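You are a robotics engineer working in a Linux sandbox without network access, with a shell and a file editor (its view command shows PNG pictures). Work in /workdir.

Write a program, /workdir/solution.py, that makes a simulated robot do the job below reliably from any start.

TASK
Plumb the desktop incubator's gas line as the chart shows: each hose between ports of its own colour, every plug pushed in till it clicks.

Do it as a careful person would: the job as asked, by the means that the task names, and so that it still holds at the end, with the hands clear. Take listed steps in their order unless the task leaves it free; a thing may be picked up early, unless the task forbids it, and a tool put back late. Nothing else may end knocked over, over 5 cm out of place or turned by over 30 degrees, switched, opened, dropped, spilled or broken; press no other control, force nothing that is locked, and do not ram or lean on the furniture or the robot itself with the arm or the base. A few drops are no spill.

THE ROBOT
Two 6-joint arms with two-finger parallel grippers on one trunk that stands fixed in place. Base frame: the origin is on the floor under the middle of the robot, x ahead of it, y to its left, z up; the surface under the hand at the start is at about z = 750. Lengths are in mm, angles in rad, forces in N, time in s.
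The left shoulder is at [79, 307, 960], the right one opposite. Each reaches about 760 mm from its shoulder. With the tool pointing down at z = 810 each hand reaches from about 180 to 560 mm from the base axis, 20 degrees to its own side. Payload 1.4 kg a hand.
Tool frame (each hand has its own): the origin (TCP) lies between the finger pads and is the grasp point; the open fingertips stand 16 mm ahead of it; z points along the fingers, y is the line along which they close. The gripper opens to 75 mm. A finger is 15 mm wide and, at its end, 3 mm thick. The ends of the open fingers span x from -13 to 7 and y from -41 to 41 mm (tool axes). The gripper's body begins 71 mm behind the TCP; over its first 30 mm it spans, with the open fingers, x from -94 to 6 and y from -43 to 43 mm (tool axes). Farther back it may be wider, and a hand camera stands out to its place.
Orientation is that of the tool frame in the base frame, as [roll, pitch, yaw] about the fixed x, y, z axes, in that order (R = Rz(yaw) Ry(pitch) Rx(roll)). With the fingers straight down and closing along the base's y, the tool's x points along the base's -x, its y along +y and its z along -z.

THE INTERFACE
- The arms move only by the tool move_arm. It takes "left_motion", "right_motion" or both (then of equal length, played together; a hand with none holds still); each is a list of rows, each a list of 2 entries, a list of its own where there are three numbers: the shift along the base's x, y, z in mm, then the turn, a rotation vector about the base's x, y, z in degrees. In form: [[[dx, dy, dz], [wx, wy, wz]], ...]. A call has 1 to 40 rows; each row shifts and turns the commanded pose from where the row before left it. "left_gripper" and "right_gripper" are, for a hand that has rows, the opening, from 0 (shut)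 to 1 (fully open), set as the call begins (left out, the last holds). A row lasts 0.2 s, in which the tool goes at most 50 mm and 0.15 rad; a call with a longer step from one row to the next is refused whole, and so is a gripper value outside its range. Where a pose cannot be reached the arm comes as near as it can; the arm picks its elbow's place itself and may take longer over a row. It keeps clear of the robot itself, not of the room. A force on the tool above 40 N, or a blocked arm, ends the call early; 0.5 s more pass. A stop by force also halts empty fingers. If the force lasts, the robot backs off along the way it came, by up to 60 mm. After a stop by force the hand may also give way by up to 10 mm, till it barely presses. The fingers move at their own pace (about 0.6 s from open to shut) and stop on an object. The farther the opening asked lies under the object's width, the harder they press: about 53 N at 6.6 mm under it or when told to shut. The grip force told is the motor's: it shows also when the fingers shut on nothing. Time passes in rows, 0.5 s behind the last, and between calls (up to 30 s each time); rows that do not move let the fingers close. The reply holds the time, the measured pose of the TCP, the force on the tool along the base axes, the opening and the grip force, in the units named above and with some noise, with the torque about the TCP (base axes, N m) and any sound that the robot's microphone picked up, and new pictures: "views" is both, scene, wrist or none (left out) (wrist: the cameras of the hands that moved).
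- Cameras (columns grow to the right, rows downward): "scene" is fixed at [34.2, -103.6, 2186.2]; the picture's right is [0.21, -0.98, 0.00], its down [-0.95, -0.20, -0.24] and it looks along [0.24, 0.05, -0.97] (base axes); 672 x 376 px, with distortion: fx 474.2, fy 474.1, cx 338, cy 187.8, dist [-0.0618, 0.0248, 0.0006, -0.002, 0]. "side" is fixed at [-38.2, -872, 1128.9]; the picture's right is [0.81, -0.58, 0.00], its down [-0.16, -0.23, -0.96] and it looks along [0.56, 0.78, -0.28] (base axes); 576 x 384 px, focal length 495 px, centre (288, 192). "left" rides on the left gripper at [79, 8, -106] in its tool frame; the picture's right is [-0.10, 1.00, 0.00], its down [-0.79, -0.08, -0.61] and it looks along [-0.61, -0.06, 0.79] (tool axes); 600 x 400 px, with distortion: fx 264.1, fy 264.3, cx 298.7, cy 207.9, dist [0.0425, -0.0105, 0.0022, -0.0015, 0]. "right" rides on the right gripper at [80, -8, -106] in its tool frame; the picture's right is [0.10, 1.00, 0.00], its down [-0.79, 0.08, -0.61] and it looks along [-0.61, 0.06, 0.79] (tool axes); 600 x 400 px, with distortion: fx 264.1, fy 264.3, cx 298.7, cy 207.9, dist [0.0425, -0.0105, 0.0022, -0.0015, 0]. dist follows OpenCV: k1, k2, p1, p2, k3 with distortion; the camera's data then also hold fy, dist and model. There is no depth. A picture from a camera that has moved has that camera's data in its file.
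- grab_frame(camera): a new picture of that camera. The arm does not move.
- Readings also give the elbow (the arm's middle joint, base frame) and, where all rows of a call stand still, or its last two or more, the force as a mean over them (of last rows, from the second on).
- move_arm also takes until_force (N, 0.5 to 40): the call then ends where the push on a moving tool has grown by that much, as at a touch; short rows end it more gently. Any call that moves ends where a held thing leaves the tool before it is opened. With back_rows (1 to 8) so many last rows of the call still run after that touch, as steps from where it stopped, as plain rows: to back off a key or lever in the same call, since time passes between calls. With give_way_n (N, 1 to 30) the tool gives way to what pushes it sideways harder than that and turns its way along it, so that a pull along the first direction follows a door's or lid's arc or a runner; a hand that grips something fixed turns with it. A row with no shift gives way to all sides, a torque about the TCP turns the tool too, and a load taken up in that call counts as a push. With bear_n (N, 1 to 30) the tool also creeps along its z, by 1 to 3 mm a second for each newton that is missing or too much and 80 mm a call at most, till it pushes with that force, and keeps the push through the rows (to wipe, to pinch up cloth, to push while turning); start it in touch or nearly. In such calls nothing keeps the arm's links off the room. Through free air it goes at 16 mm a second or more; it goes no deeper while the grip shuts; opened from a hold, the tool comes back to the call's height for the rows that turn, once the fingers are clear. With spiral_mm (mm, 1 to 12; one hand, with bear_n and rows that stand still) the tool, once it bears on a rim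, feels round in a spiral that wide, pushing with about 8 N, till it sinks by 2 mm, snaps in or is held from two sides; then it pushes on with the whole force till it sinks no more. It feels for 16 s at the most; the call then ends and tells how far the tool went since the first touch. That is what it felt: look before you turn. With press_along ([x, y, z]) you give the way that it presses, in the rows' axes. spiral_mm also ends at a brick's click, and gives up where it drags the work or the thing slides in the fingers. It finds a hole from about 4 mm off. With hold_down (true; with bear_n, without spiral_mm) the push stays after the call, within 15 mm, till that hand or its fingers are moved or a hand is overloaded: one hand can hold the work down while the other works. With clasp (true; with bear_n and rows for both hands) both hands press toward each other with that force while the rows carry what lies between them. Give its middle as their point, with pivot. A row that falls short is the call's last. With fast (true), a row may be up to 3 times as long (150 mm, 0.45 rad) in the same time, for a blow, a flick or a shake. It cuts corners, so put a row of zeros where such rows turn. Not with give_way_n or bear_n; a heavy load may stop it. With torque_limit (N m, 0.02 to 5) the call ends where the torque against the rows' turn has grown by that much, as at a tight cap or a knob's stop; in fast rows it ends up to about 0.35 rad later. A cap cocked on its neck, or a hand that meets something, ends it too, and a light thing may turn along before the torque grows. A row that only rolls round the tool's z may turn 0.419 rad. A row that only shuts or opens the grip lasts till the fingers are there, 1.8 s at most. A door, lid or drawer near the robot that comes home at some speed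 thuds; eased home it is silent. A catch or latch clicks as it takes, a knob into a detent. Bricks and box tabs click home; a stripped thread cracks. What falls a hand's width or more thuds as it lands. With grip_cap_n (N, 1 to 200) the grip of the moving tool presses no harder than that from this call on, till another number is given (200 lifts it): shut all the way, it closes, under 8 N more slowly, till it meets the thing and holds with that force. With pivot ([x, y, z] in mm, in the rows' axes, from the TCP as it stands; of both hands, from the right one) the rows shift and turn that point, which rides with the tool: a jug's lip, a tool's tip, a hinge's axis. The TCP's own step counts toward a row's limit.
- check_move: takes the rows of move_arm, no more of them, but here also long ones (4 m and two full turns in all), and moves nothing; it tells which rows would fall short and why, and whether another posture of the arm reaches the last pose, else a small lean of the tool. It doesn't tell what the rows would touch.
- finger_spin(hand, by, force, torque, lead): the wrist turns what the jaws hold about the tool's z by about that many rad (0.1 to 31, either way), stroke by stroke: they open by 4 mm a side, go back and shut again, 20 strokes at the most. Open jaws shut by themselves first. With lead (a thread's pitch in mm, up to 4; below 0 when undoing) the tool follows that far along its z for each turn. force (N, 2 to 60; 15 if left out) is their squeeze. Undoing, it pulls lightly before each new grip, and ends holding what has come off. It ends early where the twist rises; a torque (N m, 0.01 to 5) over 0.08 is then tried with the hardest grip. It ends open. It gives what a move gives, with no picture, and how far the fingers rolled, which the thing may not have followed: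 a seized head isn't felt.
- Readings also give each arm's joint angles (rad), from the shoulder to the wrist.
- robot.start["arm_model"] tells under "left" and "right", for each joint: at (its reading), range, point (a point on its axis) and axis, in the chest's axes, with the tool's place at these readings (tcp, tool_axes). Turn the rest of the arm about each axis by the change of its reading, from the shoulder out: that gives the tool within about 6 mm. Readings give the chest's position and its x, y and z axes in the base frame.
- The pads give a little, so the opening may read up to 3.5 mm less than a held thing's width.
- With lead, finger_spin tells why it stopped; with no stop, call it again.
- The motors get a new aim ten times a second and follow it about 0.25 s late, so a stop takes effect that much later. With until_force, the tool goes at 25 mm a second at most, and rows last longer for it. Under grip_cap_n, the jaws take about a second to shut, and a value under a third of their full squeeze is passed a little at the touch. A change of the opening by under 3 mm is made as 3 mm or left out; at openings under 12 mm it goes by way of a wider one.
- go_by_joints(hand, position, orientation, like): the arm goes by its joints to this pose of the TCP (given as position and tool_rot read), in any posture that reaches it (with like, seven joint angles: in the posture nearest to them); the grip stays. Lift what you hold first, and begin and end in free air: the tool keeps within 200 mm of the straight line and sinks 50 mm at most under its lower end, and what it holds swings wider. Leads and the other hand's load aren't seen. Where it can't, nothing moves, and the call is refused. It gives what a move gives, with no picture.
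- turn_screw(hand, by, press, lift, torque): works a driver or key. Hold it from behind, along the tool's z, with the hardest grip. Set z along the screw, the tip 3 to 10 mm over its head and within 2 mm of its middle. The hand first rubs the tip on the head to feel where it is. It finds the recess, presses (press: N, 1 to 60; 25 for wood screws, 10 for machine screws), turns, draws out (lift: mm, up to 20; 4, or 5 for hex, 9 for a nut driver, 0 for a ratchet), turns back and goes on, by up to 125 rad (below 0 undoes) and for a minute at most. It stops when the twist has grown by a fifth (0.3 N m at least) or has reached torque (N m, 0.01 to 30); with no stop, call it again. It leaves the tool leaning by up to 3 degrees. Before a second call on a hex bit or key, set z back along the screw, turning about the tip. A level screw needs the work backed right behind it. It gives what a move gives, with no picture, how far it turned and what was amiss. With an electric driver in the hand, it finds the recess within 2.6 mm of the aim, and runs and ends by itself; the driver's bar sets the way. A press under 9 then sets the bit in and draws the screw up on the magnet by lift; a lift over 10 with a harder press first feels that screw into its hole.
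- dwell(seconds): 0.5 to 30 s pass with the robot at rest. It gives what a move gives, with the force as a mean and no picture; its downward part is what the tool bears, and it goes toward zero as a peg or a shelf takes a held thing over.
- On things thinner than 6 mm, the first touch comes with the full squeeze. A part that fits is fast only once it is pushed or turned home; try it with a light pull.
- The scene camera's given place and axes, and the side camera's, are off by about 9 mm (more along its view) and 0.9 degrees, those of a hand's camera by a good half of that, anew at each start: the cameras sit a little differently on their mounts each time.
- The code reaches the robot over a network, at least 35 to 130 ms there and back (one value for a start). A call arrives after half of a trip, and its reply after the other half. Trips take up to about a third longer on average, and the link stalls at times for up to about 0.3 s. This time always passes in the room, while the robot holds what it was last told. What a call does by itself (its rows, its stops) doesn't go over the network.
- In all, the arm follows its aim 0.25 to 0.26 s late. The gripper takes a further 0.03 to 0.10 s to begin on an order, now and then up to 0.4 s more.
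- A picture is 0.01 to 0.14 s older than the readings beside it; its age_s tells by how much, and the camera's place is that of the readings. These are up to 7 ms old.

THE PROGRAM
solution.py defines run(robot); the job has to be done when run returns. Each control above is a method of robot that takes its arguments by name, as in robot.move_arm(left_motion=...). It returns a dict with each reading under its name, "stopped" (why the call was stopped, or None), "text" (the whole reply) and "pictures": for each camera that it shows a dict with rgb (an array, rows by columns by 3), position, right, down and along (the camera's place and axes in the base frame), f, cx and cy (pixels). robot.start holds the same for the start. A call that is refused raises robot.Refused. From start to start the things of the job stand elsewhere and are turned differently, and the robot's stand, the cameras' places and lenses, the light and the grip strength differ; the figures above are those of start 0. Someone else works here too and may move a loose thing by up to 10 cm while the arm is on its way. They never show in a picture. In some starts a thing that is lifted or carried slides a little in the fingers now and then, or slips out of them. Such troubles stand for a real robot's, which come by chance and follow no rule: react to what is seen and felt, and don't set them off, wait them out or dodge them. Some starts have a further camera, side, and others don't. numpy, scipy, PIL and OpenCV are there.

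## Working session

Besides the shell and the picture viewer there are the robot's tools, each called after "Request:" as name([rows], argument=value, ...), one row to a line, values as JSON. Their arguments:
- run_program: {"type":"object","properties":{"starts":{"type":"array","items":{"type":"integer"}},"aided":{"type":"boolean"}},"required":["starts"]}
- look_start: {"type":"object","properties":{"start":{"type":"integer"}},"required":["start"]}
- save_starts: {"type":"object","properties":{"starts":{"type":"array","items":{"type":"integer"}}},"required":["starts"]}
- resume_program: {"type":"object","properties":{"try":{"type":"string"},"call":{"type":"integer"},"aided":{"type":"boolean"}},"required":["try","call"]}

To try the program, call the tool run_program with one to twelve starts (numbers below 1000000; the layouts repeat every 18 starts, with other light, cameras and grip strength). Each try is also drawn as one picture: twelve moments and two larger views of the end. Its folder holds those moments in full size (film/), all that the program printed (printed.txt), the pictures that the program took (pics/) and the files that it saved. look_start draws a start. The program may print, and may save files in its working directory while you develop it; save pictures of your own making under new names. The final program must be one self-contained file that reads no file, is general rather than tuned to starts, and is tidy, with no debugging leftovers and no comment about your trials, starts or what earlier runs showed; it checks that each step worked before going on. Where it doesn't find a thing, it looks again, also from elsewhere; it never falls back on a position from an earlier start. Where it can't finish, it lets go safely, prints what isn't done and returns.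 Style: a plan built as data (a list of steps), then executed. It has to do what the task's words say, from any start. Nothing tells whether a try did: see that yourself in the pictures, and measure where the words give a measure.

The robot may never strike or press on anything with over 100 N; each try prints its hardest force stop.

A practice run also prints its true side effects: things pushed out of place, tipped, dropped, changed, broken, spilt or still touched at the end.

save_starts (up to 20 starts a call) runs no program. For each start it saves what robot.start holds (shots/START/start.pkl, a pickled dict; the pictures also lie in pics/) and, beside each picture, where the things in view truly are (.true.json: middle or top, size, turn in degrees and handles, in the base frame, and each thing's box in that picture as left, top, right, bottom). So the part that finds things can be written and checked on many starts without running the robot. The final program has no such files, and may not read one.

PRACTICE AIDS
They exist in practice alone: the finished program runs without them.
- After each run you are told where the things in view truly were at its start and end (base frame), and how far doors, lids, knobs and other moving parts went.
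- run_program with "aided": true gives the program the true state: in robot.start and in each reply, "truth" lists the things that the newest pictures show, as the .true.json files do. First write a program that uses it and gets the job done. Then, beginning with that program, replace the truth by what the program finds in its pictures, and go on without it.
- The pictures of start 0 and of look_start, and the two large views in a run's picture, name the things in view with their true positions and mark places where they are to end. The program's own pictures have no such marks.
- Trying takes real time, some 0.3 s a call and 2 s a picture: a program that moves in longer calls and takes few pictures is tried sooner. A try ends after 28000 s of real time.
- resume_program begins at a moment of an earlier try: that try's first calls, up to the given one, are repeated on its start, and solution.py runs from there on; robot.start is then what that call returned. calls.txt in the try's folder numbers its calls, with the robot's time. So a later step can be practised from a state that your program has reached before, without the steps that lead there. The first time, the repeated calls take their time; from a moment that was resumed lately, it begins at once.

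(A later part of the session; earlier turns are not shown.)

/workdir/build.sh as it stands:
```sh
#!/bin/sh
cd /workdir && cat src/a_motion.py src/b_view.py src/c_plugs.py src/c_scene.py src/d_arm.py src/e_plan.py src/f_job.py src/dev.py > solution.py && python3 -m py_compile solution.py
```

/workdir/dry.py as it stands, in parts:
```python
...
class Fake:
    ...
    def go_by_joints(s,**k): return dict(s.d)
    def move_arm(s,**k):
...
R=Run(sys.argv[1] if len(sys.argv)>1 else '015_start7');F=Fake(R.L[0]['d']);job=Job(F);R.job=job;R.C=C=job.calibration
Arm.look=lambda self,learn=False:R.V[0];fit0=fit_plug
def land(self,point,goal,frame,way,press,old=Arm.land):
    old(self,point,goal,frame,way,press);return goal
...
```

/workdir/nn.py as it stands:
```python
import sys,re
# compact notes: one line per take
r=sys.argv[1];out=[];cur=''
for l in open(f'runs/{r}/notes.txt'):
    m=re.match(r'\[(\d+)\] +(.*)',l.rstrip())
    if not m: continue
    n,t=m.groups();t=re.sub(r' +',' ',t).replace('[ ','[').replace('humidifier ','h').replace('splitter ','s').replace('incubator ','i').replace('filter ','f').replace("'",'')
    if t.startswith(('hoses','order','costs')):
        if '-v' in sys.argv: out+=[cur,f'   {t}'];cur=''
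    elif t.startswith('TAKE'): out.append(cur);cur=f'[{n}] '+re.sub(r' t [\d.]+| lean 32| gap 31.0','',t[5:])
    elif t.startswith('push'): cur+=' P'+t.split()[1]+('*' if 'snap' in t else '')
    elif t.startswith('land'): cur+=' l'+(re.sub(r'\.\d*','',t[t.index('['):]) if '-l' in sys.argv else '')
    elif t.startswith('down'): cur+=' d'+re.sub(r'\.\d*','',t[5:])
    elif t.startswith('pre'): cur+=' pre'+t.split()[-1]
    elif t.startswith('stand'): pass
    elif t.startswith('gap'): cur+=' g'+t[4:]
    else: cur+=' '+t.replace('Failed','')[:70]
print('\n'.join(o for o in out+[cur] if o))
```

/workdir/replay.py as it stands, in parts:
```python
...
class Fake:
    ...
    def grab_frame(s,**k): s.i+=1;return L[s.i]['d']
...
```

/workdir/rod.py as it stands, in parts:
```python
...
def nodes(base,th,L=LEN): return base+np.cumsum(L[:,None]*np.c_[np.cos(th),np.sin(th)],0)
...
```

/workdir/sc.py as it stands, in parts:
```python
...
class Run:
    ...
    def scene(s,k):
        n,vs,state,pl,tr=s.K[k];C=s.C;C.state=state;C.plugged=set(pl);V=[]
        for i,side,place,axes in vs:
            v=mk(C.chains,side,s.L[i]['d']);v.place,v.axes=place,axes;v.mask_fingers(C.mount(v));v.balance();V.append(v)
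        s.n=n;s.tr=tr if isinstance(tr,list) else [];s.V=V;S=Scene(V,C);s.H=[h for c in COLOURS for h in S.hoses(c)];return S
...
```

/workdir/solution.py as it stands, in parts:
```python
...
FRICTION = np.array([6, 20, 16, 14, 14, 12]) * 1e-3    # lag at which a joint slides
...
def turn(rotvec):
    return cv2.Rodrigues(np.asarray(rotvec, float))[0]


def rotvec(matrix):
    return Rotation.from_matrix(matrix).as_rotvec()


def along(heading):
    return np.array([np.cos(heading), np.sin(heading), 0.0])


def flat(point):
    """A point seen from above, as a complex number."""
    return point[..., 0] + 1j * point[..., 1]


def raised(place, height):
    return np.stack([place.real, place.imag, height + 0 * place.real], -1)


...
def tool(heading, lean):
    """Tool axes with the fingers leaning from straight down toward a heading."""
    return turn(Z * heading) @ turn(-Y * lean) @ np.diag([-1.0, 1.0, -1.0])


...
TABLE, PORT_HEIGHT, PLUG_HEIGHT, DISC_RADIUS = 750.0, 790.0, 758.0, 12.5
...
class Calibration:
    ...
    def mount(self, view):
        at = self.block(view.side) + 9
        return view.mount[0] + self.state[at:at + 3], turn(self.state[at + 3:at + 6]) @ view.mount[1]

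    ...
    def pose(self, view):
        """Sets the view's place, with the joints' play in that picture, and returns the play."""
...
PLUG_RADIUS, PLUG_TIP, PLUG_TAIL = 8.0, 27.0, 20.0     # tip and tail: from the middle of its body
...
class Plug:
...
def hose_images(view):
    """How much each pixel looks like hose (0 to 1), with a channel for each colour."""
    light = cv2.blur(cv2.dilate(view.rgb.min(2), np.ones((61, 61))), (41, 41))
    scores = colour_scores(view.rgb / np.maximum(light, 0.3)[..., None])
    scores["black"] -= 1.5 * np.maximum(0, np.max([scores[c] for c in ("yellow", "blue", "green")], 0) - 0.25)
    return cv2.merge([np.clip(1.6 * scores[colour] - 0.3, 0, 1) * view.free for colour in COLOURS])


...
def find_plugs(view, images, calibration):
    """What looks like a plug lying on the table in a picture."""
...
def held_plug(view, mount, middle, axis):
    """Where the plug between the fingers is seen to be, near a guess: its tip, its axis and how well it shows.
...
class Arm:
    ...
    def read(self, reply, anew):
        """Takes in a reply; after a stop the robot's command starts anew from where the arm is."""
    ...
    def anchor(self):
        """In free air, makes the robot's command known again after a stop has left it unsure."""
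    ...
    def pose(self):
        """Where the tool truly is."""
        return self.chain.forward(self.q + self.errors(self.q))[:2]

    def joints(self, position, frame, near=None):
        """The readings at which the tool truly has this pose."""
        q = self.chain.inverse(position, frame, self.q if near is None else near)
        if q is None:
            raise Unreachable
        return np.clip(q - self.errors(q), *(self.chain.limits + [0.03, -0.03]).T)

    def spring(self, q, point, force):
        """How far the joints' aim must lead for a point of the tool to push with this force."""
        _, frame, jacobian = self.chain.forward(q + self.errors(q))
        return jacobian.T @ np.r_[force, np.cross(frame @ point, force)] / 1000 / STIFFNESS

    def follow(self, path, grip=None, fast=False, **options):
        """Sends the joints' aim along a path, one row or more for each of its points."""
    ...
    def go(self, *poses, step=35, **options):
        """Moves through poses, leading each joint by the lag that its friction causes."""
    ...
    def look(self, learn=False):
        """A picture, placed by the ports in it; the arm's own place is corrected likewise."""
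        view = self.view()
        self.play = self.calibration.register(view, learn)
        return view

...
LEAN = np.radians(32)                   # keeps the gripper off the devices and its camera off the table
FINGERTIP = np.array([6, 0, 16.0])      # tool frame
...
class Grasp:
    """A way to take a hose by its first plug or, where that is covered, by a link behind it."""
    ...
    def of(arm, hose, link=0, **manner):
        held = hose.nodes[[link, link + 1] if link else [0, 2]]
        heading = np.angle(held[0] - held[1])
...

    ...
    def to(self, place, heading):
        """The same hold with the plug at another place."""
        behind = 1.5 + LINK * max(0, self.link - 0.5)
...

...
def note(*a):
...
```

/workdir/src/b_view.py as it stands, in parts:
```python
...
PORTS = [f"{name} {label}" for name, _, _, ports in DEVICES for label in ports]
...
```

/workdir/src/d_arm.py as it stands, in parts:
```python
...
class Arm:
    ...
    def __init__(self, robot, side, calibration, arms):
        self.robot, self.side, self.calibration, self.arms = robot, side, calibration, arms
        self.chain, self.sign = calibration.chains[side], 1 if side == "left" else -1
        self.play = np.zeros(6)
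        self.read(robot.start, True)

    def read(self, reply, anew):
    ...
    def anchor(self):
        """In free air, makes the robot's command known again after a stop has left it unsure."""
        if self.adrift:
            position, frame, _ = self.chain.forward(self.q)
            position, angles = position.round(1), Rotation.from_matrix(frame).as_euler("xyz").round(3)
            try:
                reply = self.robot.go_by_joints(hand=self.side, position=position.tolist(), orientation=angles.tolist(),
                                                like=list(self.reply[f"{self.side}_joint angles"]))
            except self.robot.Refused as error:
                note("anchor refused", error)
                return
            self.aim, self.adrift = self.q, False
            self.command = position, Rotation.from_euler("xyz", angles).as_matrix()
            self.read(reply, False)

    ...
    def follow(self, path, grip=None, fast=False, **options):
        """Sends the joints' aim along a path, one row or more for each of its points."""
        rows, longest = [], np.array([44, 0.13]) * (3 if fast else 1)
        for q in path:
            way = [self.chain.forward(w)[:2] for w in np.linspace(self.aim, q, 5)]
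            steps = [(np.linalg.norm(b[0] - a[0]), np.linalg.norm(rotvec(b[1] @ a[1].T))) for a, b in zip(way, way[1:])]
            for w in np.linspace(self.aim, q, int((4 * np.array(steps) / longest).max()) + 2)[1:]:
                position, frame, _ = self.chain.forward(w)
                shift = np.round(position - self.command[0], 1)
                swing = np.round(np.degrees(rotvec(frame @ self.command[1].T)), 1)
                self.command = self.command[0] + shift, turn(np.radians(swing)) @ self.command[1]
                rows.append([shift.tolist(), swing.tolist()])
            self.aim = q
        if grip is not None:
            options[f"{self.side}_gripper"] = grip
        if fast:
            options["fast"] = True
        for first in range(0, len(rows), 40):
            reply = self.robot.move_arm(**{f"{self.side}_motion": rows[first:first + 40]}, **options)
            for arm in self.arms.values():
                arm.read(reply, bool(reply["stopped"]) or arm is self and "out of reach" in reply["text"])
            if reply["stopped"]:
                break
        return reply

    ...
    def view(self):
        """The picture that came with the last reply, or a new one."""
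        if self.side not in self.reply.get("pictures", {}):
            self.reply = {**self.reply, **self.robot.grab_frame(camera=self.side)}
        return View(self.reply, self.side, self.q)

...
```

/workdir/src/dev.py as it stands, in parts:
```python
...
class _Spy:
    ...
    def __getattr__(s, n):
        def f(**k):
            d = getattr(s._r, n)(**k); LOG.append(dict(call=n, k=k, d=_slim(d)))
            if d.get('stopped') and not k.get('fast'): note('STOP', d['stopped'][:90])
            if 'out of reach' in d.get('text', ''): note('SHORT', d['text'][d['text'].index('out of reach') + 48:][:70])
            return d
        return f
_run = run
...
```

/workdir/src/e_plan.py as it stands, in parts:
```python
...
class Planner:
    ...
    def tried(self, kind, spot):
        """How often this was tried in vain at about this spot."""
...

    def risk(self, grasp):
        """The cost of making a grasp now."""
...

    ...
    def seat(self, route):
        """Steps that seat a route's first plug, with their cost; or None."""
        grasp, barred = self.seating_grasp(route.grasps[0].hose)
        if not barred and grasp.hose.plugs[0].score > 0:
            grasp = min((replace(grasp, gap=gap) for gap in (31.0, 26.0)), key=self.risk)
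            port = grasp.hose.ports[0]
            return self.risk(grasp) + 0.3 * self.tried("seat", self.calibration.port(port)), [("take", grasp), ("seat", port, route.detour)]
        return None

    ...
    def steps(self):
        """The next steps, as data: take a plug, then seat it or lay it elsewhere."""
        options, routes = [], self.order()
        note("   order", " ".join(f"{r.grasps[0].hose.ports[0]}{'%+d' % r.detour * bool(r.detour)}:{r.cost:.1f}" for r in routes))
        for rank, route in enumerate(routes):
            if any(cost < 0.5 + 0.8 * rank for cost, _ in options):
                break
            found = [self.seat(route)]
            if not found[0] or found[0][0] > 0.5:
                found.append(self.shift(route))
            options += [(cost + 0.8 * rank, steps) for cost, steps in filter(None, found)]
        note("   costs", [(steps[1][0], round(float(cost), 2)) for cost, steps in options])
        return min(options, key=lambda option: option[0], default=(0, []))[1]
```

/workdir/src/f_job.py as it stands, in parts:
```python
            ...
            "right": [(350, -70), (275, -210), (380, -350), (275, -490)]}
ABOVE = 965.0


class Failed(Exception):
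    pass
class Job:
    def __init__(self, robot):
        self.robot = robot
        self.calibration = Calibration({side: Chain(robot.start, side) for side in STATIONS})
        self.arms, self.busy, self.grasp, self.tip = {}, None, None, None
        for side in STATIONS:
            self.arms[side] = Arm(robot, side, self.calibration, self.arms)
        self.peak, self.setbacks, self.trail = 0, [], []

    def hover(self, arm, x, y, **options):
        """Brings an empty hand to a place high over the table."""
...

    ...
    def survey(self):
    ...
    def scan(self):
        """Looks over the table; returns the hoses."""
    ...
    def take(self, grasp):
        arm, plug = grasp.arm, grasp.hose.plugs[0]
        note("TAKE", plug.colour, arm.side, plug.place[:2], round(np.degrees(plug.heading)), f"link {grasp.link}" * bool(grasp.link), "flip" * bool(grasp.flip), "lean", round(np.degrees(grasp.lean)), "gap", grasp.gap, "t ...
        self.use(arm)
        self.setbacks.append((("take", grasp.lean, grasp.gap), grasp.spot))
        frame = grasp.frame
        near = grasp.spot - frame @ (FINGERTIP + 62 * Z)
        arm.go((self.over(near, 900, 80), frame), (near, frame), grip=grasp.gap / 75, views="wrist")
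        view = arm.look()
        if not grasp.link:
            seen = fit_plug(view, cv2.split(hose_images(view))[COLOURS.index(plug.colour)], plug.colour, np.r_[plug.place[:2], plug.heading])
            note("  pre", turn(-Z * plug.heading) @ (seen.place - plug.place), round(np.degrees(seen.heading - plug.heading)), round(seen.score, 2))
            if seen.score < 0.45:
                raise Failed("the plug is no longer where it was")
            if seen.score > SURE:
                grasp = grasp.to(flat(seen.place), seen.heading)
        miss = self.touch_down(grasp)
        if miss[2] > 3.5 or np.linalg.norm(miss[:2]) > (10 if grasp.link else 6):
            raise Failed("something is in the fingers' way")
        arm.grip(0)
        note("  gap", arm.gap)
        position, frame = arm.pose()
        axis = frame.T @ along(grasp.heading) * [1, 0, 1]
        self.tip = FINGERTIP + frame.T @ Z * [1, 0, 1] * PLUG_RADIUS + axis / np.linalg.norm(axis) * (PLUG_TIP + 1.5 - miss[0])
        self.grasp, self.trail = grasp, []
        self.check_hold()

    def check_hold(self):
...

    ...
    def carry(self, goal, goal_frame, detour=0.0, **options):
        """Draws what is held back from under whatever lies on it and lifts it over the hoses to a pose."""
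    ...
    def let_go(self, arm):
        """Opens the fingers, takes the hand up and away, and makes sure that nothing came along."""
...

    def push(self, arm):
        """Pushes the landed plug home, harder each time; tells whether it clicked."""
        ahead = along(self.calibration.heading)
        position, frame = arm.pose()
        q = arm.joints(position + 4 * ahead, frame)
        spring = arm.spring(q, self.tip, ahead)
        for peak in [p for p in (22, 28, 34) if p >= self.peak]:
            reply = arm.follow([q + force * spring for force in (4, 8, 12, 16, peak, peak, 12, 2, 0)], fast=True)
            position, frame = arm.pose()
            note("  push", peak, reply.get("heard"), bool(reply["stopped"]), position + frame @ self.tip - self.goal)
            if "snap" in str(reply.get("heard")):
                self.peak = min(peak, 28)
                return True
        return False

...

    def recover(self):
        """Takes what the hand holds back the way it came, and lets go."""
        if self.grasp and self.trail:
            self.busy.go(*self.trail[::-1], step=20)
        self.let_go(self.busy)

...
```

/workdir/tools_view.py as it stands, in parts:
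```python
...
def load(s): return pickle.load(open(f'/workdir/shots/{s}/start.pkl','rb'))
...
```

```bash
cd /workdir && python3 - <<'E'
import re
s=open('src/f_job.py').read()
s=s.replace('''        self.tip = FINGERTIP + frame.T @ Z * [1, 0, 1] * PLUG_RADIUS + axis / np.linalg.norm(axis) * (PLUG_TIP + 1.5 - miss[0])
''','''        self.axis = axis / np.linalg.norm(axis)
        self.tip = FINGERTIP + np.cross(self.axis, Y) * PLUG_RADIUS + self.axis * (PLUG_TIP + 1.5 - miss[0])
''')
s=s.replace("self.arms, self.busy, self.grasp, self.tip = {}, None, None, None","self.arms, self.busy = {}, None\n        self.grasp = self.tip = self.axis = None    # what is held, and the plug's tip and axis in the tool frame")
s=s.replace('''    def push(self, arm):''','''    def sight(self, arm, learn):
        """Looks at the held plug before its port; returns the tool's axes at which the plug points straight at it."""
        view = arm.look(learn)
        tip, axis, score = held_plug(view, self.calibration.mount(view), self.tip - PLUG_TIP * self.axis, self.axis)
        view.rgb = view.free = None
        lean = np.arctan2(axis[2], -axis[0])
        note("  stand", len(view.seen), arm.gap, tool(0, LEAN) @ (tip - self.tip), "lean", round(np.degrees(lean)), round(score, 2))
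        if score > 1.2:
            self.tip, self.axis = tip, axis
        lean = np.arctan2(self.axis[2], -self.axis[0])
        if not -0.12 < lean - LEAN < 0.25:
            raise Failed("the plug has turned in the fingers")
        return tool(self.calibration.heading, lean)

    def push(self, arm):''')
open('src/f_job.py','w').write(s)
E
cat > e14.py <<'E'

def _run(robot):
    job = Job(robot); job.survey(); C = job.calibration
    H = job.scan()
    left = abs(robot.start['left_position'][0] * 10 + robot.start['right_position'][0] * 10) % 2 < 5 and MODE(robot)
    colour, port, arm = ('black', 0, job.arms['left']) if left else ('blue', 12, job.arms['right'])
    hose = max((h for h in H if h.plugs[0].colour == colour), key=lambda h: arm.sign * h.nodes.imag.mean())
    grasp = Grasp.of(arm, hose); ahead = along(C.heading); across = along(C.heading + np.pi / 2)
    for name, lagk, up, wig, side, pitch in (('base', 0, 0, 0, 0, 0), ('down', 0, -.15, 0, 0, 0), ('up', 0, .12, 0, 0, 0), ('lag', 1, 0, 0, 0, 0),
                                         ('wigZ', 0, 0, 5, 0, 0), ('wigY', 0, 0, 0, 4, 0), ('pitch+4', 0, 0, 0, 0, 4), ('pitch-4', 0, 0, 0, 0, -4), ('base', 0, 0, 0, 0, 0)):
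        job.take(grasp); frame = tool(C.heading, LEAN)
        job.carry(C.port(port) - 22 * ahead - frame @ job.tip, frame, views='wrist')
        frame = turn(-across * np.radians(pitch)) @ job.sight(arm, True); goal = C.port(port)
        def where():
            p, f = arm.pose(); return '%.1f %.1f %.1f %.0f' % (*(p + f @ job.tip - goal), np.degrees(rotvec(f @ frame.T))[1])
        bias = np.zeros(3)
        for _ in range(3):
            miss = arm.land(job.tip, goal + bias, frame, 12 * ahead, 2.5 * ahead) - goal
            miss[0] = 0
            if np.linalg.norm(miss) < 1.5: break
            bias -= .6 * miss
        out = [where()]
        for peak in (17, 20, 23, 26, 29, 32, 35, 38):
            p, f = arm.pose(); q0 = arm.joints(p, frame); q = arm.joints(p + 4 * ahead, frame)
            S = lambda F: arm.spring(q, job.tip, F); lag = lagk * FRICTION * np.clip((q - q0) / .004, -1, 1); u = ahead + up * Z; w = wig * Z + side * across
            forces = [4 * u, 8 * u, 12 * u, 16 * u] + ([peak * u + w, peak * u - w, peak * u] if wig or side else [peak * u] * 2) + [12 * u, 2 * u, 0 * u]
            d = arm.follow([q + lag * F.any() + S(F) for F in forces], fast=True)
            snap = 'snap' in str(d.get('heard'))
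            out.append(f"{peak}{'*' * snap}{'!' * bool(d['stopped'])} {where()}")
            if snap: break
        note('VAR', name, ' | '.join(out[:1] + out[1:][-3:]))
        p, f = arm.pose(); q = arm.joints(p - 10 * ahead, frame); spring = arm.spring(q, job.tip, -ahead + .1 * Z)
        for peak in (6, 14, 19, 24, 30):
            d = arm.follow([q + F * spring for F in (2, 4, peak, peak, 0, 0)], fast=True)
            if float(where().split()[0]) < -3: break
        note('   pulled', peak)
        frame = tool(C.heading, LEAN); arm.go((goal - 22 * ahead - frame @ job.tip, frame)); arm.anchor()
        job.check_hold()
        spot = flat(goal) - 75; g = job.grasp.to(spot, 0.0)
        arm.go((g.spot - g.frame @ FINGERTIP + 40 * Z, g.frame)); arm.land(FINGERTIP, g.spot + Z, g.frame, -16 * Z, -1.0 * Z); job.let_go(arm)
        p = Plug(colour, raised(np.array(spot), PLUG_HEIGHT), 0.0)
        job.hover(arm, 400, spot.imag, views='wrist'); view = arm.look()
        p = min((x for x in find_plugs(view, hose_images(view), C) if x.colour == colour and x.score > .5), key=lambda x: np.linalg.norm(x.place - p.place))
        grasp = replace(g.to(flat(p.place), p.heading), hose=replace(hose, plugs=(p, hose.plugs[1])))

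def MODE(robot):
    return min((abs(robot.start['left_position'][0] - x) + abs(robot.start['right_position'][0] - y), m) for x, y, m in STARTS)[1]
E
python3 - <<'E'
import pickle
o=[]
for s,m in ((0,True),(3,True),(1,False),(7,False)):
    d=pickle.load(open(f'/workdir/shots/{s}/start.pkl','rb'));o.append((float(d['left_position'][0]),float(d['right_position'][0]),m))
print(o);open('/workdir/e14.py','a').write(f'STARTS = {o}\n')
E
./build.sh; python3 dry.py 017_start1 0 2>&1 | tail -3; cat e14.py >> solution.py; python3 -c "import ast;ast.parse(open('solution.py').read())"
```

```text
[(296.0, 301.8, True), (262.0, 262.9, True), (259.0, 285.3, False), (254.5, 269.1, False)]
    H=job.scan();st=Planner(H,C,job.arms,job.setbacks).steps();print(show(st));GAP[0]=4 if st[0][1].link else 15
  File "<string>", line 1255, in scan
AttributeError: 'View' object has no attribute 'index'
```

```bash
cd /workdir && sed -i 's/v.place,v.axes=place,axes;/v.place,v.axes,v.index=place,axes,i;/' sc.py && cp solution.py tmp/exp.py && ./build.sh && python3 dry.py 017_start1 0 2>&1 | tail -3; cp tmp/exp.py solution.py
```

```text
  File "<string>", line 1282, in take
  File "<string>", line 471, in hose_images
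AttributeError: 'NoneType' object has no attribute 'min'
```

Request:
run_program(starts=[0,1,3,7], aided=true)

```text
start 0: the program ran to its end; ended at 531 s after 229 calls; force stops 2, the hardest at 40 N; side effects: none; picture: runs/019_start0/film.png
truly, at the start (base frame, mm): black gas hose middle [296.0, 367.0, 753.0]; black hose plug middle [410.0, 384.0, 758.0], turned -97.0 degrees; black hose plug middle [404.0, 325.0, 758.0], turned -97.0 degrees; black gas hose middle [252.0, 131.0, 753.0]; black hose plug middle [361.0, 94.0, 758.0], turned -124.0 degrees; black hose plug middle [328.0, 44.0, 758.0], turned -124.0 degrees; yellow gas hose middle [349.0, 232.0, 753.0]; yellow hose plug middle [465.0, 207.0, 758.0], turned -117.0 degrees; yellow hose plug middle [438.0, 153.0, 758.0], turned -117.0 degrees; blue gas hose middle [349.0, -29.0, 753.0]; blue hose plug middle [467.0, -14.0, 758.0], turned -97.0 degrees; blue hose plug middle [460.0, -74.0, 758.0], turned -97.0 degrees; green gas hose middle [255.0, -294.0, 753.0]; green hose plug middle [360.0, -246.0, 758.0], turned -80.0 degrees; green hose plug middle [370.0, -305.0, 758.0], turned -80.0 degrees; blue gas hose middle [330.0, -429.0, 753.0]
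truly, at the end (base frame, mm): black gas hose middle [306.0, 335.0, 754.0]; black hose plug middle [431.0, 351.0, 759.0], turned -101.0 degrees; black hose plug middle [381.0, 232.0, 758.0], turned -134.0 degrees; black gas hose middle [252.0, 131.0, 753.0]; black hose plug middle [361.0, 94.0, 758.0], turned -124.0 degrees; black hose plug middle [328.0, 44.0, 758.0], turned -124.0 degrees; yellow gas hose middle [336.0, 192.0, 753.0]; yellow hose plug middle [456.0, 208.0, 758.0], turned -94.0 degrees; yellow hose plug middle [444.0, 150.0, 758.0], turned -96.0 degrees; blue gas hose middle [349.0, -29.0, 753.0]; blue hose plug middle [467.0, -14.0, 758.0], turned -97.0 degrees; blue hose plug middle [460.0, -74.0, 758.0], turned -97.0 degrees; green gas hose middle [255.0, -294.0, 753.0]; green hose plug middle [360.0, -246.0, 758.0], turned -80.0 degrees; green hose plug middle [370.0, -305.0, 758.0], turned -80.0 degrees; blue gas hose middle [330.0, -429.0, 753.0]
real 683 cpu 13 MB 216

start 1: the program ran to its end; ended at 530 s after 233 calls; force stops 4, the hardest at 40 N; side effects: none; picture: runs/019_start1/film.png
truly, at the start (base frame, mm): black gas hose middle [356.0, 394.0, 753.0]; black hose plug middle [470.0, 375.0, 758.0], turned -115.0 degrees; black hose plug middle [445.0, 320.0, 758.0], turned -115.0 degrees; black gas hose middle [298.0, 77.0, 756.0]; black hose plug middle [375.0, 157.0, 758.0], turned -61.0 degrees; black hose plug middle [406.0, 120.0, 759.0], turned -52.0 degrees; yellow gas hose middle [332.0, 223.0, 753.0]; yellow hose plug middle [444.0, 262.0, 758.0], turned -85.0 degrees; yellow hose plug middle [449.0, 202.0, 758.0], turned -85.0 degrees; blue gas hose middle [312.0, 45.0, 755.0];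 blue hose plug middle [432.0, 39.0, 758.0], turned -110.0 degrees; blue hose plug middle [404.0, -39.0, 758.0], turned -120.0 degrees; green gas hose middle [332.0, -58.0, 753.0]; green hose plug middle [446.0, -80.0, 758.0], turned -116.0 degrees; green hose plug middle [420.0, -134.0, 758.0], turned -116.0 degrees; blue gas hose middle [361.0, -438.0, 753.0]
truly, at the end (base frame, mm): black gas hose middle [356.0, 394.0, 753.0]; black hose plug middle [470.0, 375.0, 758.0], turned -115.0 degrees; black hose plug middle [445.0, 320.0, 758.0], turned -115.0 degrees; black gas hose middle [298.0, 77.0, 756.0]; black hose plug middle [375.0, 157.0, 758.0], turned -61.0 degrees; black hose plug middle [406.0, 120.0, 759.0], turned -52.0 degrees; yellow gas hose middle [332.0, 223.0, 753.0]; yellow hose plug middle [444.0, 262.0, 758.0], turned -85.0 degrees; yellow hose plug middle [449.0, 202.0, 758.0], turned -85.0 degrees; blue gas hose middle [312.0, 45.0, 755.0]; blue hose plug middle [432.0, 39.0, 758.0], turned -110.0 degrees; blue hose plug middle [404.0, -39.0, 758.0], turned -120.0 degrees; green gas hose middle [332.0, -58.0, 753.0]; green hose plug middle [446.0, -80.0, 758.0], turned -116.0 degrees; green hose plug middle [420.0, -134.0, 758.0], turned -116.0 degrees; blue gas hose middle [341.0, -318.0, 754.0]
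real 687 cpu 13 MB 216

start 3: the program ran to its end; ended at 384 s after 163 calls; force stops 0; side effects: none; picture: runs/019_start3/film.png
truly, at the start (base frame, mm): black gas hose middle [311.0, 493.0, 753.0]; black hose plug middle [421.0, 457.0, 758.0], turned -123.0 degrees; black hose plug middle [388.0, 407.0, 758.0], turned -123.0 degrees; black gas hose middle [378.0, 204.0, 753.0]; black hose plug middle [497.0, 225.0, 758.0], turned -116.0 degrees; black hose plug middle [471.0, 171.0, 758.0], turned -116.0 degrees; yellow gas hose middle [310.0, 250.0, 753.0]; yellow hose plug middle [412.0, 311.0, 758.0], turned -73.0 degrees; yellow hose plug middle [429.0, 254.0, 758.0], turned -74.0 degrees; blue gas hose middle [342.0, 51.0, 753.0]; blue hose plug middle [445.0, 109.0, 758.0], turned -75.0 degrees; blue hose plug middle [460.0, 51.0, 758.0], turned -75.0 degrees; green gas hose middle [257.0, -201.0, 752.0]; green hose plug middle [355.0, -140.0, 758.0], turned -73.0 degrees; green hose plug middle [373.0, -198.0, 759.0], turned -74.0 degrees; blue gas hose middle [396.0, -284.0, 753.0]
truly, at the end (base frame, mm): black gas hose middle [392.0, 535.0, 693.0]; black hose plug middle [496.0, 440.0, 758.0], turned -117.0 degrees; black gas hose middle [378.0, 204.0, 753.0]; black hose plug middle [497.0, 225.0, 758.0], turned -116.0 degrees; black hose plug middle [471.0, 171.0, 758.0], turned -116.0 degrees; yellow gas hose middle [311.0, 250.0, 753.0]; yellow hose plug middle [413.0, 310.0, 758.0], turned -74.0 degrees; yellow hose plug middle [429.0, 254.0, 758.0], turned -74.0 degrees; blue gas hose middle [342.0, 51.0, 753.0]; blue hose plug middle [445.0, 109.0, 758.0], turned -75.0 degrees; blue hose plug middle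 [460.0, 51.0, 758.0], turned -75.0 degrees; green gas hose middle [257.0, -201.0, 752.0]; green hose plug middle [355.0, -140.0, 758.0], turned -73.0 degrees; green hose plug middle [373.0, -198.0, 759.0], turned -74.0 degrees; blue gas hose middle [396.0, -284.0, 753.0]; blue hose plug middle [509.0, -264.0, 758.0], turned -95.0 degrees
Traceback (most recent call last):
  File "solution.py", line 1460, in run
    try: _run(_Spy(robot))
         ~~~~^^^^^^^^^^^^^
  File "solution.py", line 1477, in _run
    job.take(grasp); frame = tool(C.heading, LEAN)
    ~~~~~~~~^^^^^^^
  File "solution.py", line 1285, in take
    raise Failed("the plug is no longer where it was")
<run_path>.Failed: the plug is no longer where it was

real 510 cpu 11 MB 216

start 7: the program ran to its end; ended at 523 s after 234 calls; force stops 0; side effects: none; picture: runs/019_start7/film.png
truly, at the start (base frame, mm): black gas hose middle [364.0, 514.0, 753.0]; black hose plug middle [480.0, 517.0, 758.0], turned -104.0 degrees; black hose plug middle [465.0, 459.0, 758.0], turned -104.0 degrees; black gas hose middle [355.0, 227.0, 753.0]; black hose plug middle [466.0, 261.0, 758.0], turned -88.0 degrees; black hose plug middle [468.0, 201.0, 758.0], turned -88.0 degrees; yellow gas hose middle [315.0, 383.0, 753.0]; yellow hose plug middle [432.0, 363.0, 758.0], turned -115.0 degrees; yellow hose plug middle [407.0, 308.0, 758.0], turned -115.0 degrees; blue gas hose middle [299.0, 29.0, 753.0]; blue hose plug middle [374.0, 123.0, 758.0], turned -55.0 degrees; blue hose plug middle [406.0, 77.0, 758.0], turned -50.0 degrees; green gas hose middle [368.0, 23.0, 755.0]; green hose plug middle [482.0, 3.0, 758.0], turned -117.0 degrees; green hose plug middle [457.0,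 -53.0, 758.0], turned -116.0 degrees; blue gas hose middle [412.0, -414.0, 753.0]
truly, at the end (base frame, mm): black gas hose middle [364.0, 514.0, 753.0]; black hose plug middle [480.0, 517.0, 758.0], turned -104.0 degrees; black hose plug middle [465.0, 459.0, 758.0], turned -104.0 degrees; black gas hose middle [355.0, 227.0, 753.0]; black hose plug middle [466.0, 261.0, 758.0], turned -88.0 degrees; black hose plug middle [468.0, 201.0, 758.0], turned -88.0 degrees; yellow gas hose middle [315.0, 383.0, 753.0]; yellow hose plug middle [432.0, 363.0, 758.0], turned -115.0 degrees; yellow hose plug middle [407.0, 308.0, 758.0], turned -115.0 degrees; blue gas hose middle [299.0, 29.0, 753.0]; blue hose plug middle [374.0, 123.0, 758.0], turned -55.0 degrees; blue hose plug middle [406.0, 77.0, 758.0], turned -50.0 degrees; green gas hose middle [368.0, 23.0, 755.0]; green hose plug middle [482.0, 3.0, 758.0], turned -117.0 degrees; green hose plug middle [457.0, -53.0, 758.0], turned -116.0 degrees; blue gas hose middle [356.0, -245.0, 755.0]
real 717 cpu 13 MB 216
```

```bash
cd /workdir && for s in 0 1 3 7; do echo start $s; grep -E "VAR|stand" runs/019_start$s/notes.txt | sed -E 's/^\[[0-9]+\] +//; s/stand [0-9]+ [0-9.]+//; s/ +/ /g' | paste - - | cut -c1-190; done
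```

```text
start 0
 [ 2. 0. -0.4] lean 30 2.22	VAR base 2.0 -0.6 0.5 0 | 23 4.6 -0.6 0.5 -0 | 26 4.8 -0.9 0.7 0 | 29*! 10.1 -1.3 2.2 -1
 [-0. 0. 0.9] lean 30 2.23	VAR down 0.5 0.5 -1.4 1 | 23 4.3 -0.5 -0.2 0 | 26 4.7 -0.6 -0.2 0 | 29* 8.5 -0.6 -0.8 -0
 [ 1.9 -0.5 1.4] lean 26 2.29	VAR up 1.9 -1.0 -0.0 -0 | 20 5.9 -0.7 -0.2 -0 | 23 5.6 1.4 -0.0 -0 | 26*! 12.1 -0.9 1.2 -1
 [ 4. -0.5 1. ] lean 27 2.22	VAR lag 4.3 -0.1 1.2 -0 | 23 7.8 -0.2 -0.1 0 | 26 8.1 1.2 0.2 1 | 29*! 13.6 -1.2 1.3 -1
 [2. 0. 0.7] lean 28 2.28	VAR wigZ 2.6 -0.9 0.2 -0 | 20 5.2 1.5 0.2 -0 | 23 6.6 -0.4 0.4 0 | 26*! 11.9 -1.2 1.0 -1
 [2. 0. 1.1] lean 28 2.26	VAR wigY 2.3 -0.6 0.4 -0 | 23 6.3 0.8 0.4 -0 | 26! 8.3 -1.1 1.9 -1 | 29*! 12.9 -1.6 2.6 -1
 [-0. 0. 1.5] lean 28 2.32	VAR pitch+4 0.9 -0.7 0.6 0 | 26 4.7 -0.0 0.2 -1 | 29! 8.4 -1.1 1.9 -1 | 32*! 10.8 -1.6 2.8 -1
 [4. 0. 1.2] lean 28 2.17	VAR pitch-4 1.2 0.6 -1.2 0 | 20 4.3 0.9 -1.1 -0 | 23 5.1 -1.2 -1.1 -0 | 26*! 10.8 -1.2 -0.1 -1
 [6. 0. 0.9] lean 27 2.11	VAR base 2.9 -0.6 -0.3 0 | 23 6.0 1.3 -0.0 -0 | 26 6.8 1.5 -0.1 -0 | 29*! 13.3 -1.4 1.3 -1
start 1
 [-0. 0. 0.2] lean 32 2.3	VAR base -0.4 1.0 -0.5 0 | 23 3.5 0.7 -1.0 -0 | 26 3.6 -0.1 -0.6 -0 | 29*! 8.9 0.8 1.4 -1
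 [ 0. 0. -0.2] lean 31 2.27	VAR down 0.1 0.9 0.4 0 | 23 3.5 1.0 0.3 0 | 26 4.1 0.3 0.3 0 | 29* 8.3 0.3 0.8 -1
 [-0. 0. 0.3] lean 31 2.38	VAR up 0.7 0.4 0.3 0 | 23 4.0 -0.9 0.5 -0 | 26! 6.9 -0.1 1.6 -1 | 29*! 11.6 0.6 3.9 -1
 [-0. 0. 0.5] lean 30 2.33	VAR lag 0.1 0.9 0.6 0 | 20 4.0 0.2 0.7 0 | 23 4.7 -0.1 0.7 1 | 26*! 9.9 0.7 1.3 -0
 [-0. 0. 0.5] lean 30 2.39	VAR wigZ 0.6 0.7 0.5 0 | 23 4.2 -1.2 1.2 0 | 26! 6.8 0.7 2.1 -1 | 29*! 11.3 1.0 2.9 -1
 [-0. 0. 0.9] lean 30 2.26	VAR wigY 0.4 1.0 0.7 0 | 20 3.3 0.4 0.6 -1 | 23 3.9 -1.0 1.0 -0 | 26*! 10.3 -0.1 2.6 -2
 [-0. 0. 0.5] lean 30 2.26	VAR pitch+4 1.4 0.0 0.2 0 | 26 4.8 -0.5 0.3 -0 | 29! 6.8 0.1 1.6 -1 | 32*! 10.8 0.3 3.3 -1
 [2. 0. 0.8] lean 28 2.42	VAR pitch-4 3.2 0.4 1.0 -0 | 32! 8.6 1.1 3.4 -1 | 35! 8.7 1.2 3.7 -1 | 38! 9.2 1.4 5.0 -2
 [2. 0. 1.] lean 27 2.38	VAR base 3.2 0.9 -0.3 -1 | 23 7.4 -0.6 -0.0 -0 | 26 8.7 -0.4 0.1 -0 | 29*! 13.7 1.0 1.2 -2
start 3
 [2. 0. 0.1] lean 30 2.2	VAR base 0.3 1.1 -0.1 0 | 20 3.7 0.2 1.1 -0 | 23 4.4 -0.9 1.5 -0 | 26* 8.6 -0.7 1.1 -1
 [2. 0. 2.] lean 30 2.15	VAR down -3.3 -0.7 3.2 1 | 23 -0.7 -0.6 3.6 0 | 26 -0.1 -0.2 3.4 0 | 29* 3.8 -1.2 3.8 -0
 [8. 0. 2.2] lean 32 1.99	VAR up -6.1 0.6 -1.0 1 | 26 -3.2 -0.0 1.0 0 | 29! -0.3 -1.1 3.9 -0 | 32*! 6.0 -1.7 8.8 -2
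 [ 2. 0. -0.1] lean 31 1.99	VAR lag 0.7 -1.0 0.6 0 | 20 3.0 -0.2 0.8 0 | 23 3.5 -1.0 0.6 0 | 26* 7.2 -1.1 0.4 -0
 [ 2. -0.5 -0. ] lean 30 2.14	VAR wigZ 1.1 -1.2 0.6 0 | 23 3.7 -1.5 0.8 -0 | 26 4.1 -1.6 0.9 -0 | 29*! 9.5 -1.8 3.0 -1
 [-0. 0. 1.3] lean 32 2.15	VAR wigY -4.0 -0.8 1.2 1 | 26 0.1 0.3 3.4 0 | 29! 2.0 -1.9 4.8 -0 | 32*! 5.6 -2.2 5.8 -1
start 7
 [-0. 0. 0.2] lean 31 1.85	VAR base 0.7 0.2 0.9 0 | 23 3.8 0.9 0.9 -0 | 26 4.4 1.1 1.0 0 | 29*! 10.0 -0.4 2.2 -1
 [ 2. 0. -0.2] lean 31 1.81	VAR down 1.2 -0.4 0.3 0 | 23 4.5 0.6 0.2 -0 | 26 5.0 1.1 0.5 -0 | 29* 7.8 1.9 0.6 -1
 [ 2. 0.5 -0.2] lean 31 1.91	VAR up 1.2 0.3 0.3 -0 | 26 5.4 1.2 0.4 -0 | 29! 7.6 -0.2 2.6 -1 | 32*! 12.0 -0.0 3.5 -2
 [ 2. 0. -0.] lean 31 1.88	VAR lag 1.4 0.1 0.5 0 | 20 4.9 2.1 0.5 0 | 23 5.6 1.1 0.4 0 | 26* 8.9 -0.0 0.7 -0
 [ 2. 0. -0.2] lean 31 1.87	VAR wigZ 1.3 -0.1 0.3 0 | 23 4.7 0.2 0.5 -0 | 26 5.8 0.2 0.5 -0 | 29*! 10.6 -0.5 1.9 -1
 [-0. 0. 0.1] lean 32 1.9	VAR wigY -0.4 -0.2 0.5 0 | 23 3.3 0.6 0.5 -0 | 26! 5.9 -0.6 2.0 -1 | 29*! 9.8 -0.9 2.7 -1
 [2. 0. 0.4] lean 30 1.81	VAR pitch+4 1.5 -0.2 0.6 -0 | 23 4.5 0.1 0.9 -0 | 26 5.1 0.8 0.6 -0 | 29* 8.2 1.9 0.8 -1
 [2. 0. 0.4] lean 30 1.96	VAR pitch-4 1.3 -0.2 0.8 -0 | 32! 8.8 -0.5 3.5 -1 | 35! 8.1 -0.7 3.1 -2 | 38! 9.8 -0.8 4.5 -2
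 [-0. 0. 0.1] lean 32 1.88	VAR base -0.3 -0.3 0.7 0 | 23 2.6 0.6 0.7 -0 | 26 3.7 0.3 0.9 -0 | 29*! 9.5 -0.5 2.6 -2
```

```bash
cd /workdir && python3 - <<'E'
import pickle,collections,glob
for r in ('019_start0','019_start1','019_start3','019_start7','017_start1'):
    L=pickle.load(open(f'runs/{r}/log.pkl','rb'))
    print(r,collections.Counter(str(l['d'].get('heard')) for l in L),collections.Counter((l['d'].get('stopped') or '')[28:75] for l in L if l['d'].get('stopped')))
L=pickle.load(open('runs/019_start1/log.pkl','rb'))
print([(i,l['d']['heard']) for i,l in enumerate(L) if l['d'].get('heard')][:8])
T=[(l['call'],len(l.get('k',{}).get('right_motion',l.get('k',{}).get('left_motion',[]))),round(l['d']['t']-p['d']['t'],1)) for p,l in zip(L,L[1:])]
L=pickle.load(open('runs/017_start1/log.pkl','rb'))
print([(len(l.get('k',{}).get('right_motion',l.get('k',{}).get('left_motion',[]))),round(l['d']['t']-p['d']['t'],1)) for p,l in zip(L[62:],L[63:103])])
E
grep -E "VAR|pulled" runs/019_start1/notes.txt | head -4 | cut -c1-40; grep -h pulled runs/019_start*/notes.txt | awk '{printf "%s ",$3}'
```

```text
019_start0 Counter({'None': 212, 'snap': 9, 'pop': 9}) Counter({': the arm was blocked; the commanded pose is no': 9, ': the force on the tool passed its limit at 40 ': 2})
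019_start1 Counter({'None': 218, 'snap': 8, 'pop': 8}) Counter({'): the arm was blocked; the commanded pose is n': 15, '): the force on the tool passed its limit at 40': 4})
019_start3 Counter({'None': 152, 'snap': 6, 'pop': 6}) Counter({': the arm was blocked; the commanded pose is no': 5})
019_start7 Counter({'None': 219, 'snap': 8, 'pop': 8}) Counter({'): the arm was blocked; the commanded pose is n': 14})
017_start1 Counter({'None': 609, 'snap': 9}) Counter({'): the arm was blocked; the commanded pose is n': 41, ': the arm was blocked; the commanded pose is no': 3})
[(35, 'snap'), (39, 'pop'), (58, 'snap'), (62, 'pop'), (80, 'snap'), (84, 'pop'), (102, 'snap'), (106, 'pop')]
[(11, 14.2), (13, 3.4), (13, 3.2), (4, 1.6), (13, 3.2), (13, 3.4), (10, 2.6), (4, 1.6), (9, 2.4), (4, 1.7), (7, 2.0), (6, 1.9), (7, 2.0), (6, 1.9), (2, 1.1), (6, 1.8), (7, 2.1), (7, 2.0), (14, 14.9), (12, 3.0), (13, 3.3), (13, 3.3), (4, 1.6), (16, 3.8), (13, 3.3), (10, 2.6), (11, 2.2), (4, 1.6), (10, 2.7), (4, 1.6), (12, 3.1), (0, 0.9), (6, 1.8), (7, 4.9), (6, 1.8), (2, 1.3), (0, 1.3), (6, 2.0), (7, 2.3), (7, 2.3)]
[35] VAR base -0.4 1.0 -0.5 0 | 23 3.5 0
[39]    pulled 24
[58] VAR down 0.1 0.9 0.4 0 | 23 3.5 1.0
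[62]    pulled 24
24 24 24 30 24 30 24 24 24 24 24 24 24 24 24 30 19 30 24 24 24 24 30 30 24 24 24 24 24 30 30 30 24 
```

```bash
cd /workdir && python3 - <<'E'
s=open('src/f_job.py').read()
a=s.index('    def sight(self');b=s.index('    def recover(self')
s=s[:a]+'''    def sight(self, arm, learn):
        """Looks at the held plug before its port; returns the lean at which it points straight at it."""
        view = arm.look(learn)
        tip, axis, score = held_plug(view, self.calibration.mount(view), self.tip - PLUG_TIP * self.axis, self.axis)
        view.rgb = view.free = None
        note("  stand", len(view.seen), arm.gap, tool(0, LEAN) @ (tip - self.tip), "lean", round(np.degrees(np.arctan2(axis[2], -axis[0]))), round(score, 2))
        if score < 1.1:
            raise Failed("something lies over the held plug")
        self.tip, self.axis, lean = tip, axis, np.arctan2(axis[2], -axis[0])
        if not -0.15 < lean - LEAN < 0.25:
            raise Failed("the plug has turned in the fingers")
        return lean

    def offer(self, arm, goal, frame):
        """Brings the plug's tip into touch with its port."""
        ahead, bias = along(self.calibration.heading), np.zeros(3)
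        for _ in range(3):
            miss = arm.land(self.tip, goal + bias, frame, 12 * ahead, 2.5 * ahead) - goal
            note("  land", miss)
            short, miss = -miss @ ahead, miss - ahead * (miss @ ahead)
            self.check_hold()
            if short > 12 or np.linalg.norm(miss) > 14:
                raise Failed("the hose holds the hand back")
            if np.linalg.norm(miss) < 1.5 + 0.7 * (short < -2.5):
                break
            bias -= 0.6 * miss

    def push(self, arm, frame, peak):
        """Pushes the plug along its port, and eases off again."""
        ahead = along(self.calibration.heading)
        before, q = (arm.joints(arm.pose()[0] + depth * ahead, frame) for depth in (0, 4))
        lag, spring = FRICTION * np.clip((q - before) / 0.004, -1, 1), arm.spring(q, self.tip, ahead - 0.1 * Z)
        reply = arm.follow([q + lag + force * spring for force in (4, 8, 12, 16, peak, peak, 12, 2)] + [q], fast=True)
        position, frame = arm.pose()
        note("  push", peak, reply.get("heard"), bool(reply["stopped"]), position + frame @ self.tip - self.goal)

    def seat(self, port, detour):
        note("SEAT", PORTS[port], "%+d" % detour * bool(detour))
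        self.setbacks.append(("seat", self.calibration.port(port)))
        arm, heading, clicks = self.grasp.arm, self.calibration.heading, self.heard("snap")
        frame = tool(heading, LEAN)
        stand = self.calibration.port(port) - 22 * along(heading)
        self.carry(stand - frame @ self.tip, frame, detour, views="wrist")
        for attempt, (up, tilt) in enumerate(OFFERS):
            if attempt:
                arm.go((stand - frame @ self.tip, frame), step=8, views="wrist")
            frame = tool(heading, self.sight(arm, learn=not attempt) + np.radians(tilt))
            self.goal = self.calibration.port(port)
            self.offer(arm, self.calibration.port(port) + up * Z, frame)
            for peak in PUSHES:
                if self.heard("snap") == clicks:
                    self.push(arm, frame, peak)
            if self.heard("snap") > clicks:
                self.calibration.plugged.add(port)
                self.setbacks.clear()
                return self.let_go(arm)
        raise Failed("the plug did not click")

'''+s[b:]
s=s.replace("ABOVE = 965.0\n","""ABOVE = 965.0
OFFERS = [(0, 1), (0, 4), (-2.5, 0), (2.5, 1)]     # tries at a port: mm higher, degrees nose up
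PUSHES = (26, 31, 36)                               # N
""")
s=s.replace("self.peak, self.setbacks, self.trail = 0, [], []\n","""self.setbacks, self.trail = [], []

    def heard(self, sound):
        \"\"\"How often a sound has been heard: a plug goes in with a snap, and comes out with a pop.\"\"\"
        return sum(arm.sounds.count(sound) for arm in self.arms.values())
""")
open('src/f_job.py','w').write(s)

s=open('src/d_arm.py').read()
s=s.replace("self.play = np.zeros(6)\n        self.read(robot.start, True)\n","""self.play, self.sounds = np.zeros(6), ""
        self.read(robot.start, True)

    def call(self, control, **arguments):
        reply = getattr(self.robot, control)(**arguments)
        self.sounds += str(reply.get("heard") or "")
        return reply
""")
s=s.replace('''self.robot.go_by_joints(hand=self.side, position=position.tolist(), orientation=angles.tolist(),
                                                like=''','''self.call("go_by_joints", hand=self.side, position=position.tolist(), orientation=angles.tolist(),
                                  like=''')
s=s.replace('self.robot.move_arm(**{','self.call("move_arm", **{').replace('self.robot.grab_frame(camera=','self.call("grab_frame", camera=')
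open('src/d_arm.py','w').write(s)

s=open('src/e_plan.py').read()
s=s.replace('''            port = grasp.hose.ports[0]
            return self.risk(grasp) + 0.3 * self.tried("seat", self.calibration.port(port)), [("take", grasp), ("seat", port, route.detour)]''','''            return self.risk(grasp), [("take", grasp), ("seat", grasp.hose.ports[0], route.detour)]''')
s=s.replace('''            options += [(cost + 0.8 * rank, steps) for cost, steps in filter(None, found)]''','''            failures = self.tried("seat", self.calibration.port(route.grasps[0].hose.ports[0]))
            options += [(cost + 0.8 * rank + 0.7 * failures, steps) for cost, steps in filter(None, found)]''')
open('src/e_plan.py','w').write(s)
s=open('src/dev.py').read()
s=s.replace("            return d\n","            if d.get('heard') not in (None, 'snap'): note('HEARD', d['heard'])\n            return d\n")
open('src/dev.py','w').write(s)
s=open('nn.py').read()
s=s.replace("elif t.startswith('stand'): pass","elif t.startswith('stand'): cur+=' L'+t.split()[-2]+('?'+t.split()[-1])*(float(t.split()[-1])<1.5)")
open('nn.py','w').write(s)
s=open('dry.py').read()
s=s.replace("Arm.look=lambda self,learn=False:R.V[0]\n    H=","Arm.look=lambda self,learn=False:__import__('copy').copy(R.V[0]);held_plug=lambda v,m,mid,ax:(mid+27*ax,ax,2)\n    H=")
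open('dry.py','w').write(s)
E
./build.sh; python3 dry.py 017_start1 0 5 2>&1 | tail -4
```

```text
[('take', ('left', [433.0, 322.0], -26, 0, 32, 31.0, False)), ('seat', 1, np.float64(0.0))]
[('take', ('left', [381.0, 0.0], -59, 3, 32, 20.0, False)), ('lay', ('left', [433.0, -36.0], -17, 3, 32, 20.0, False))]
calls 55 rows 485 []
```

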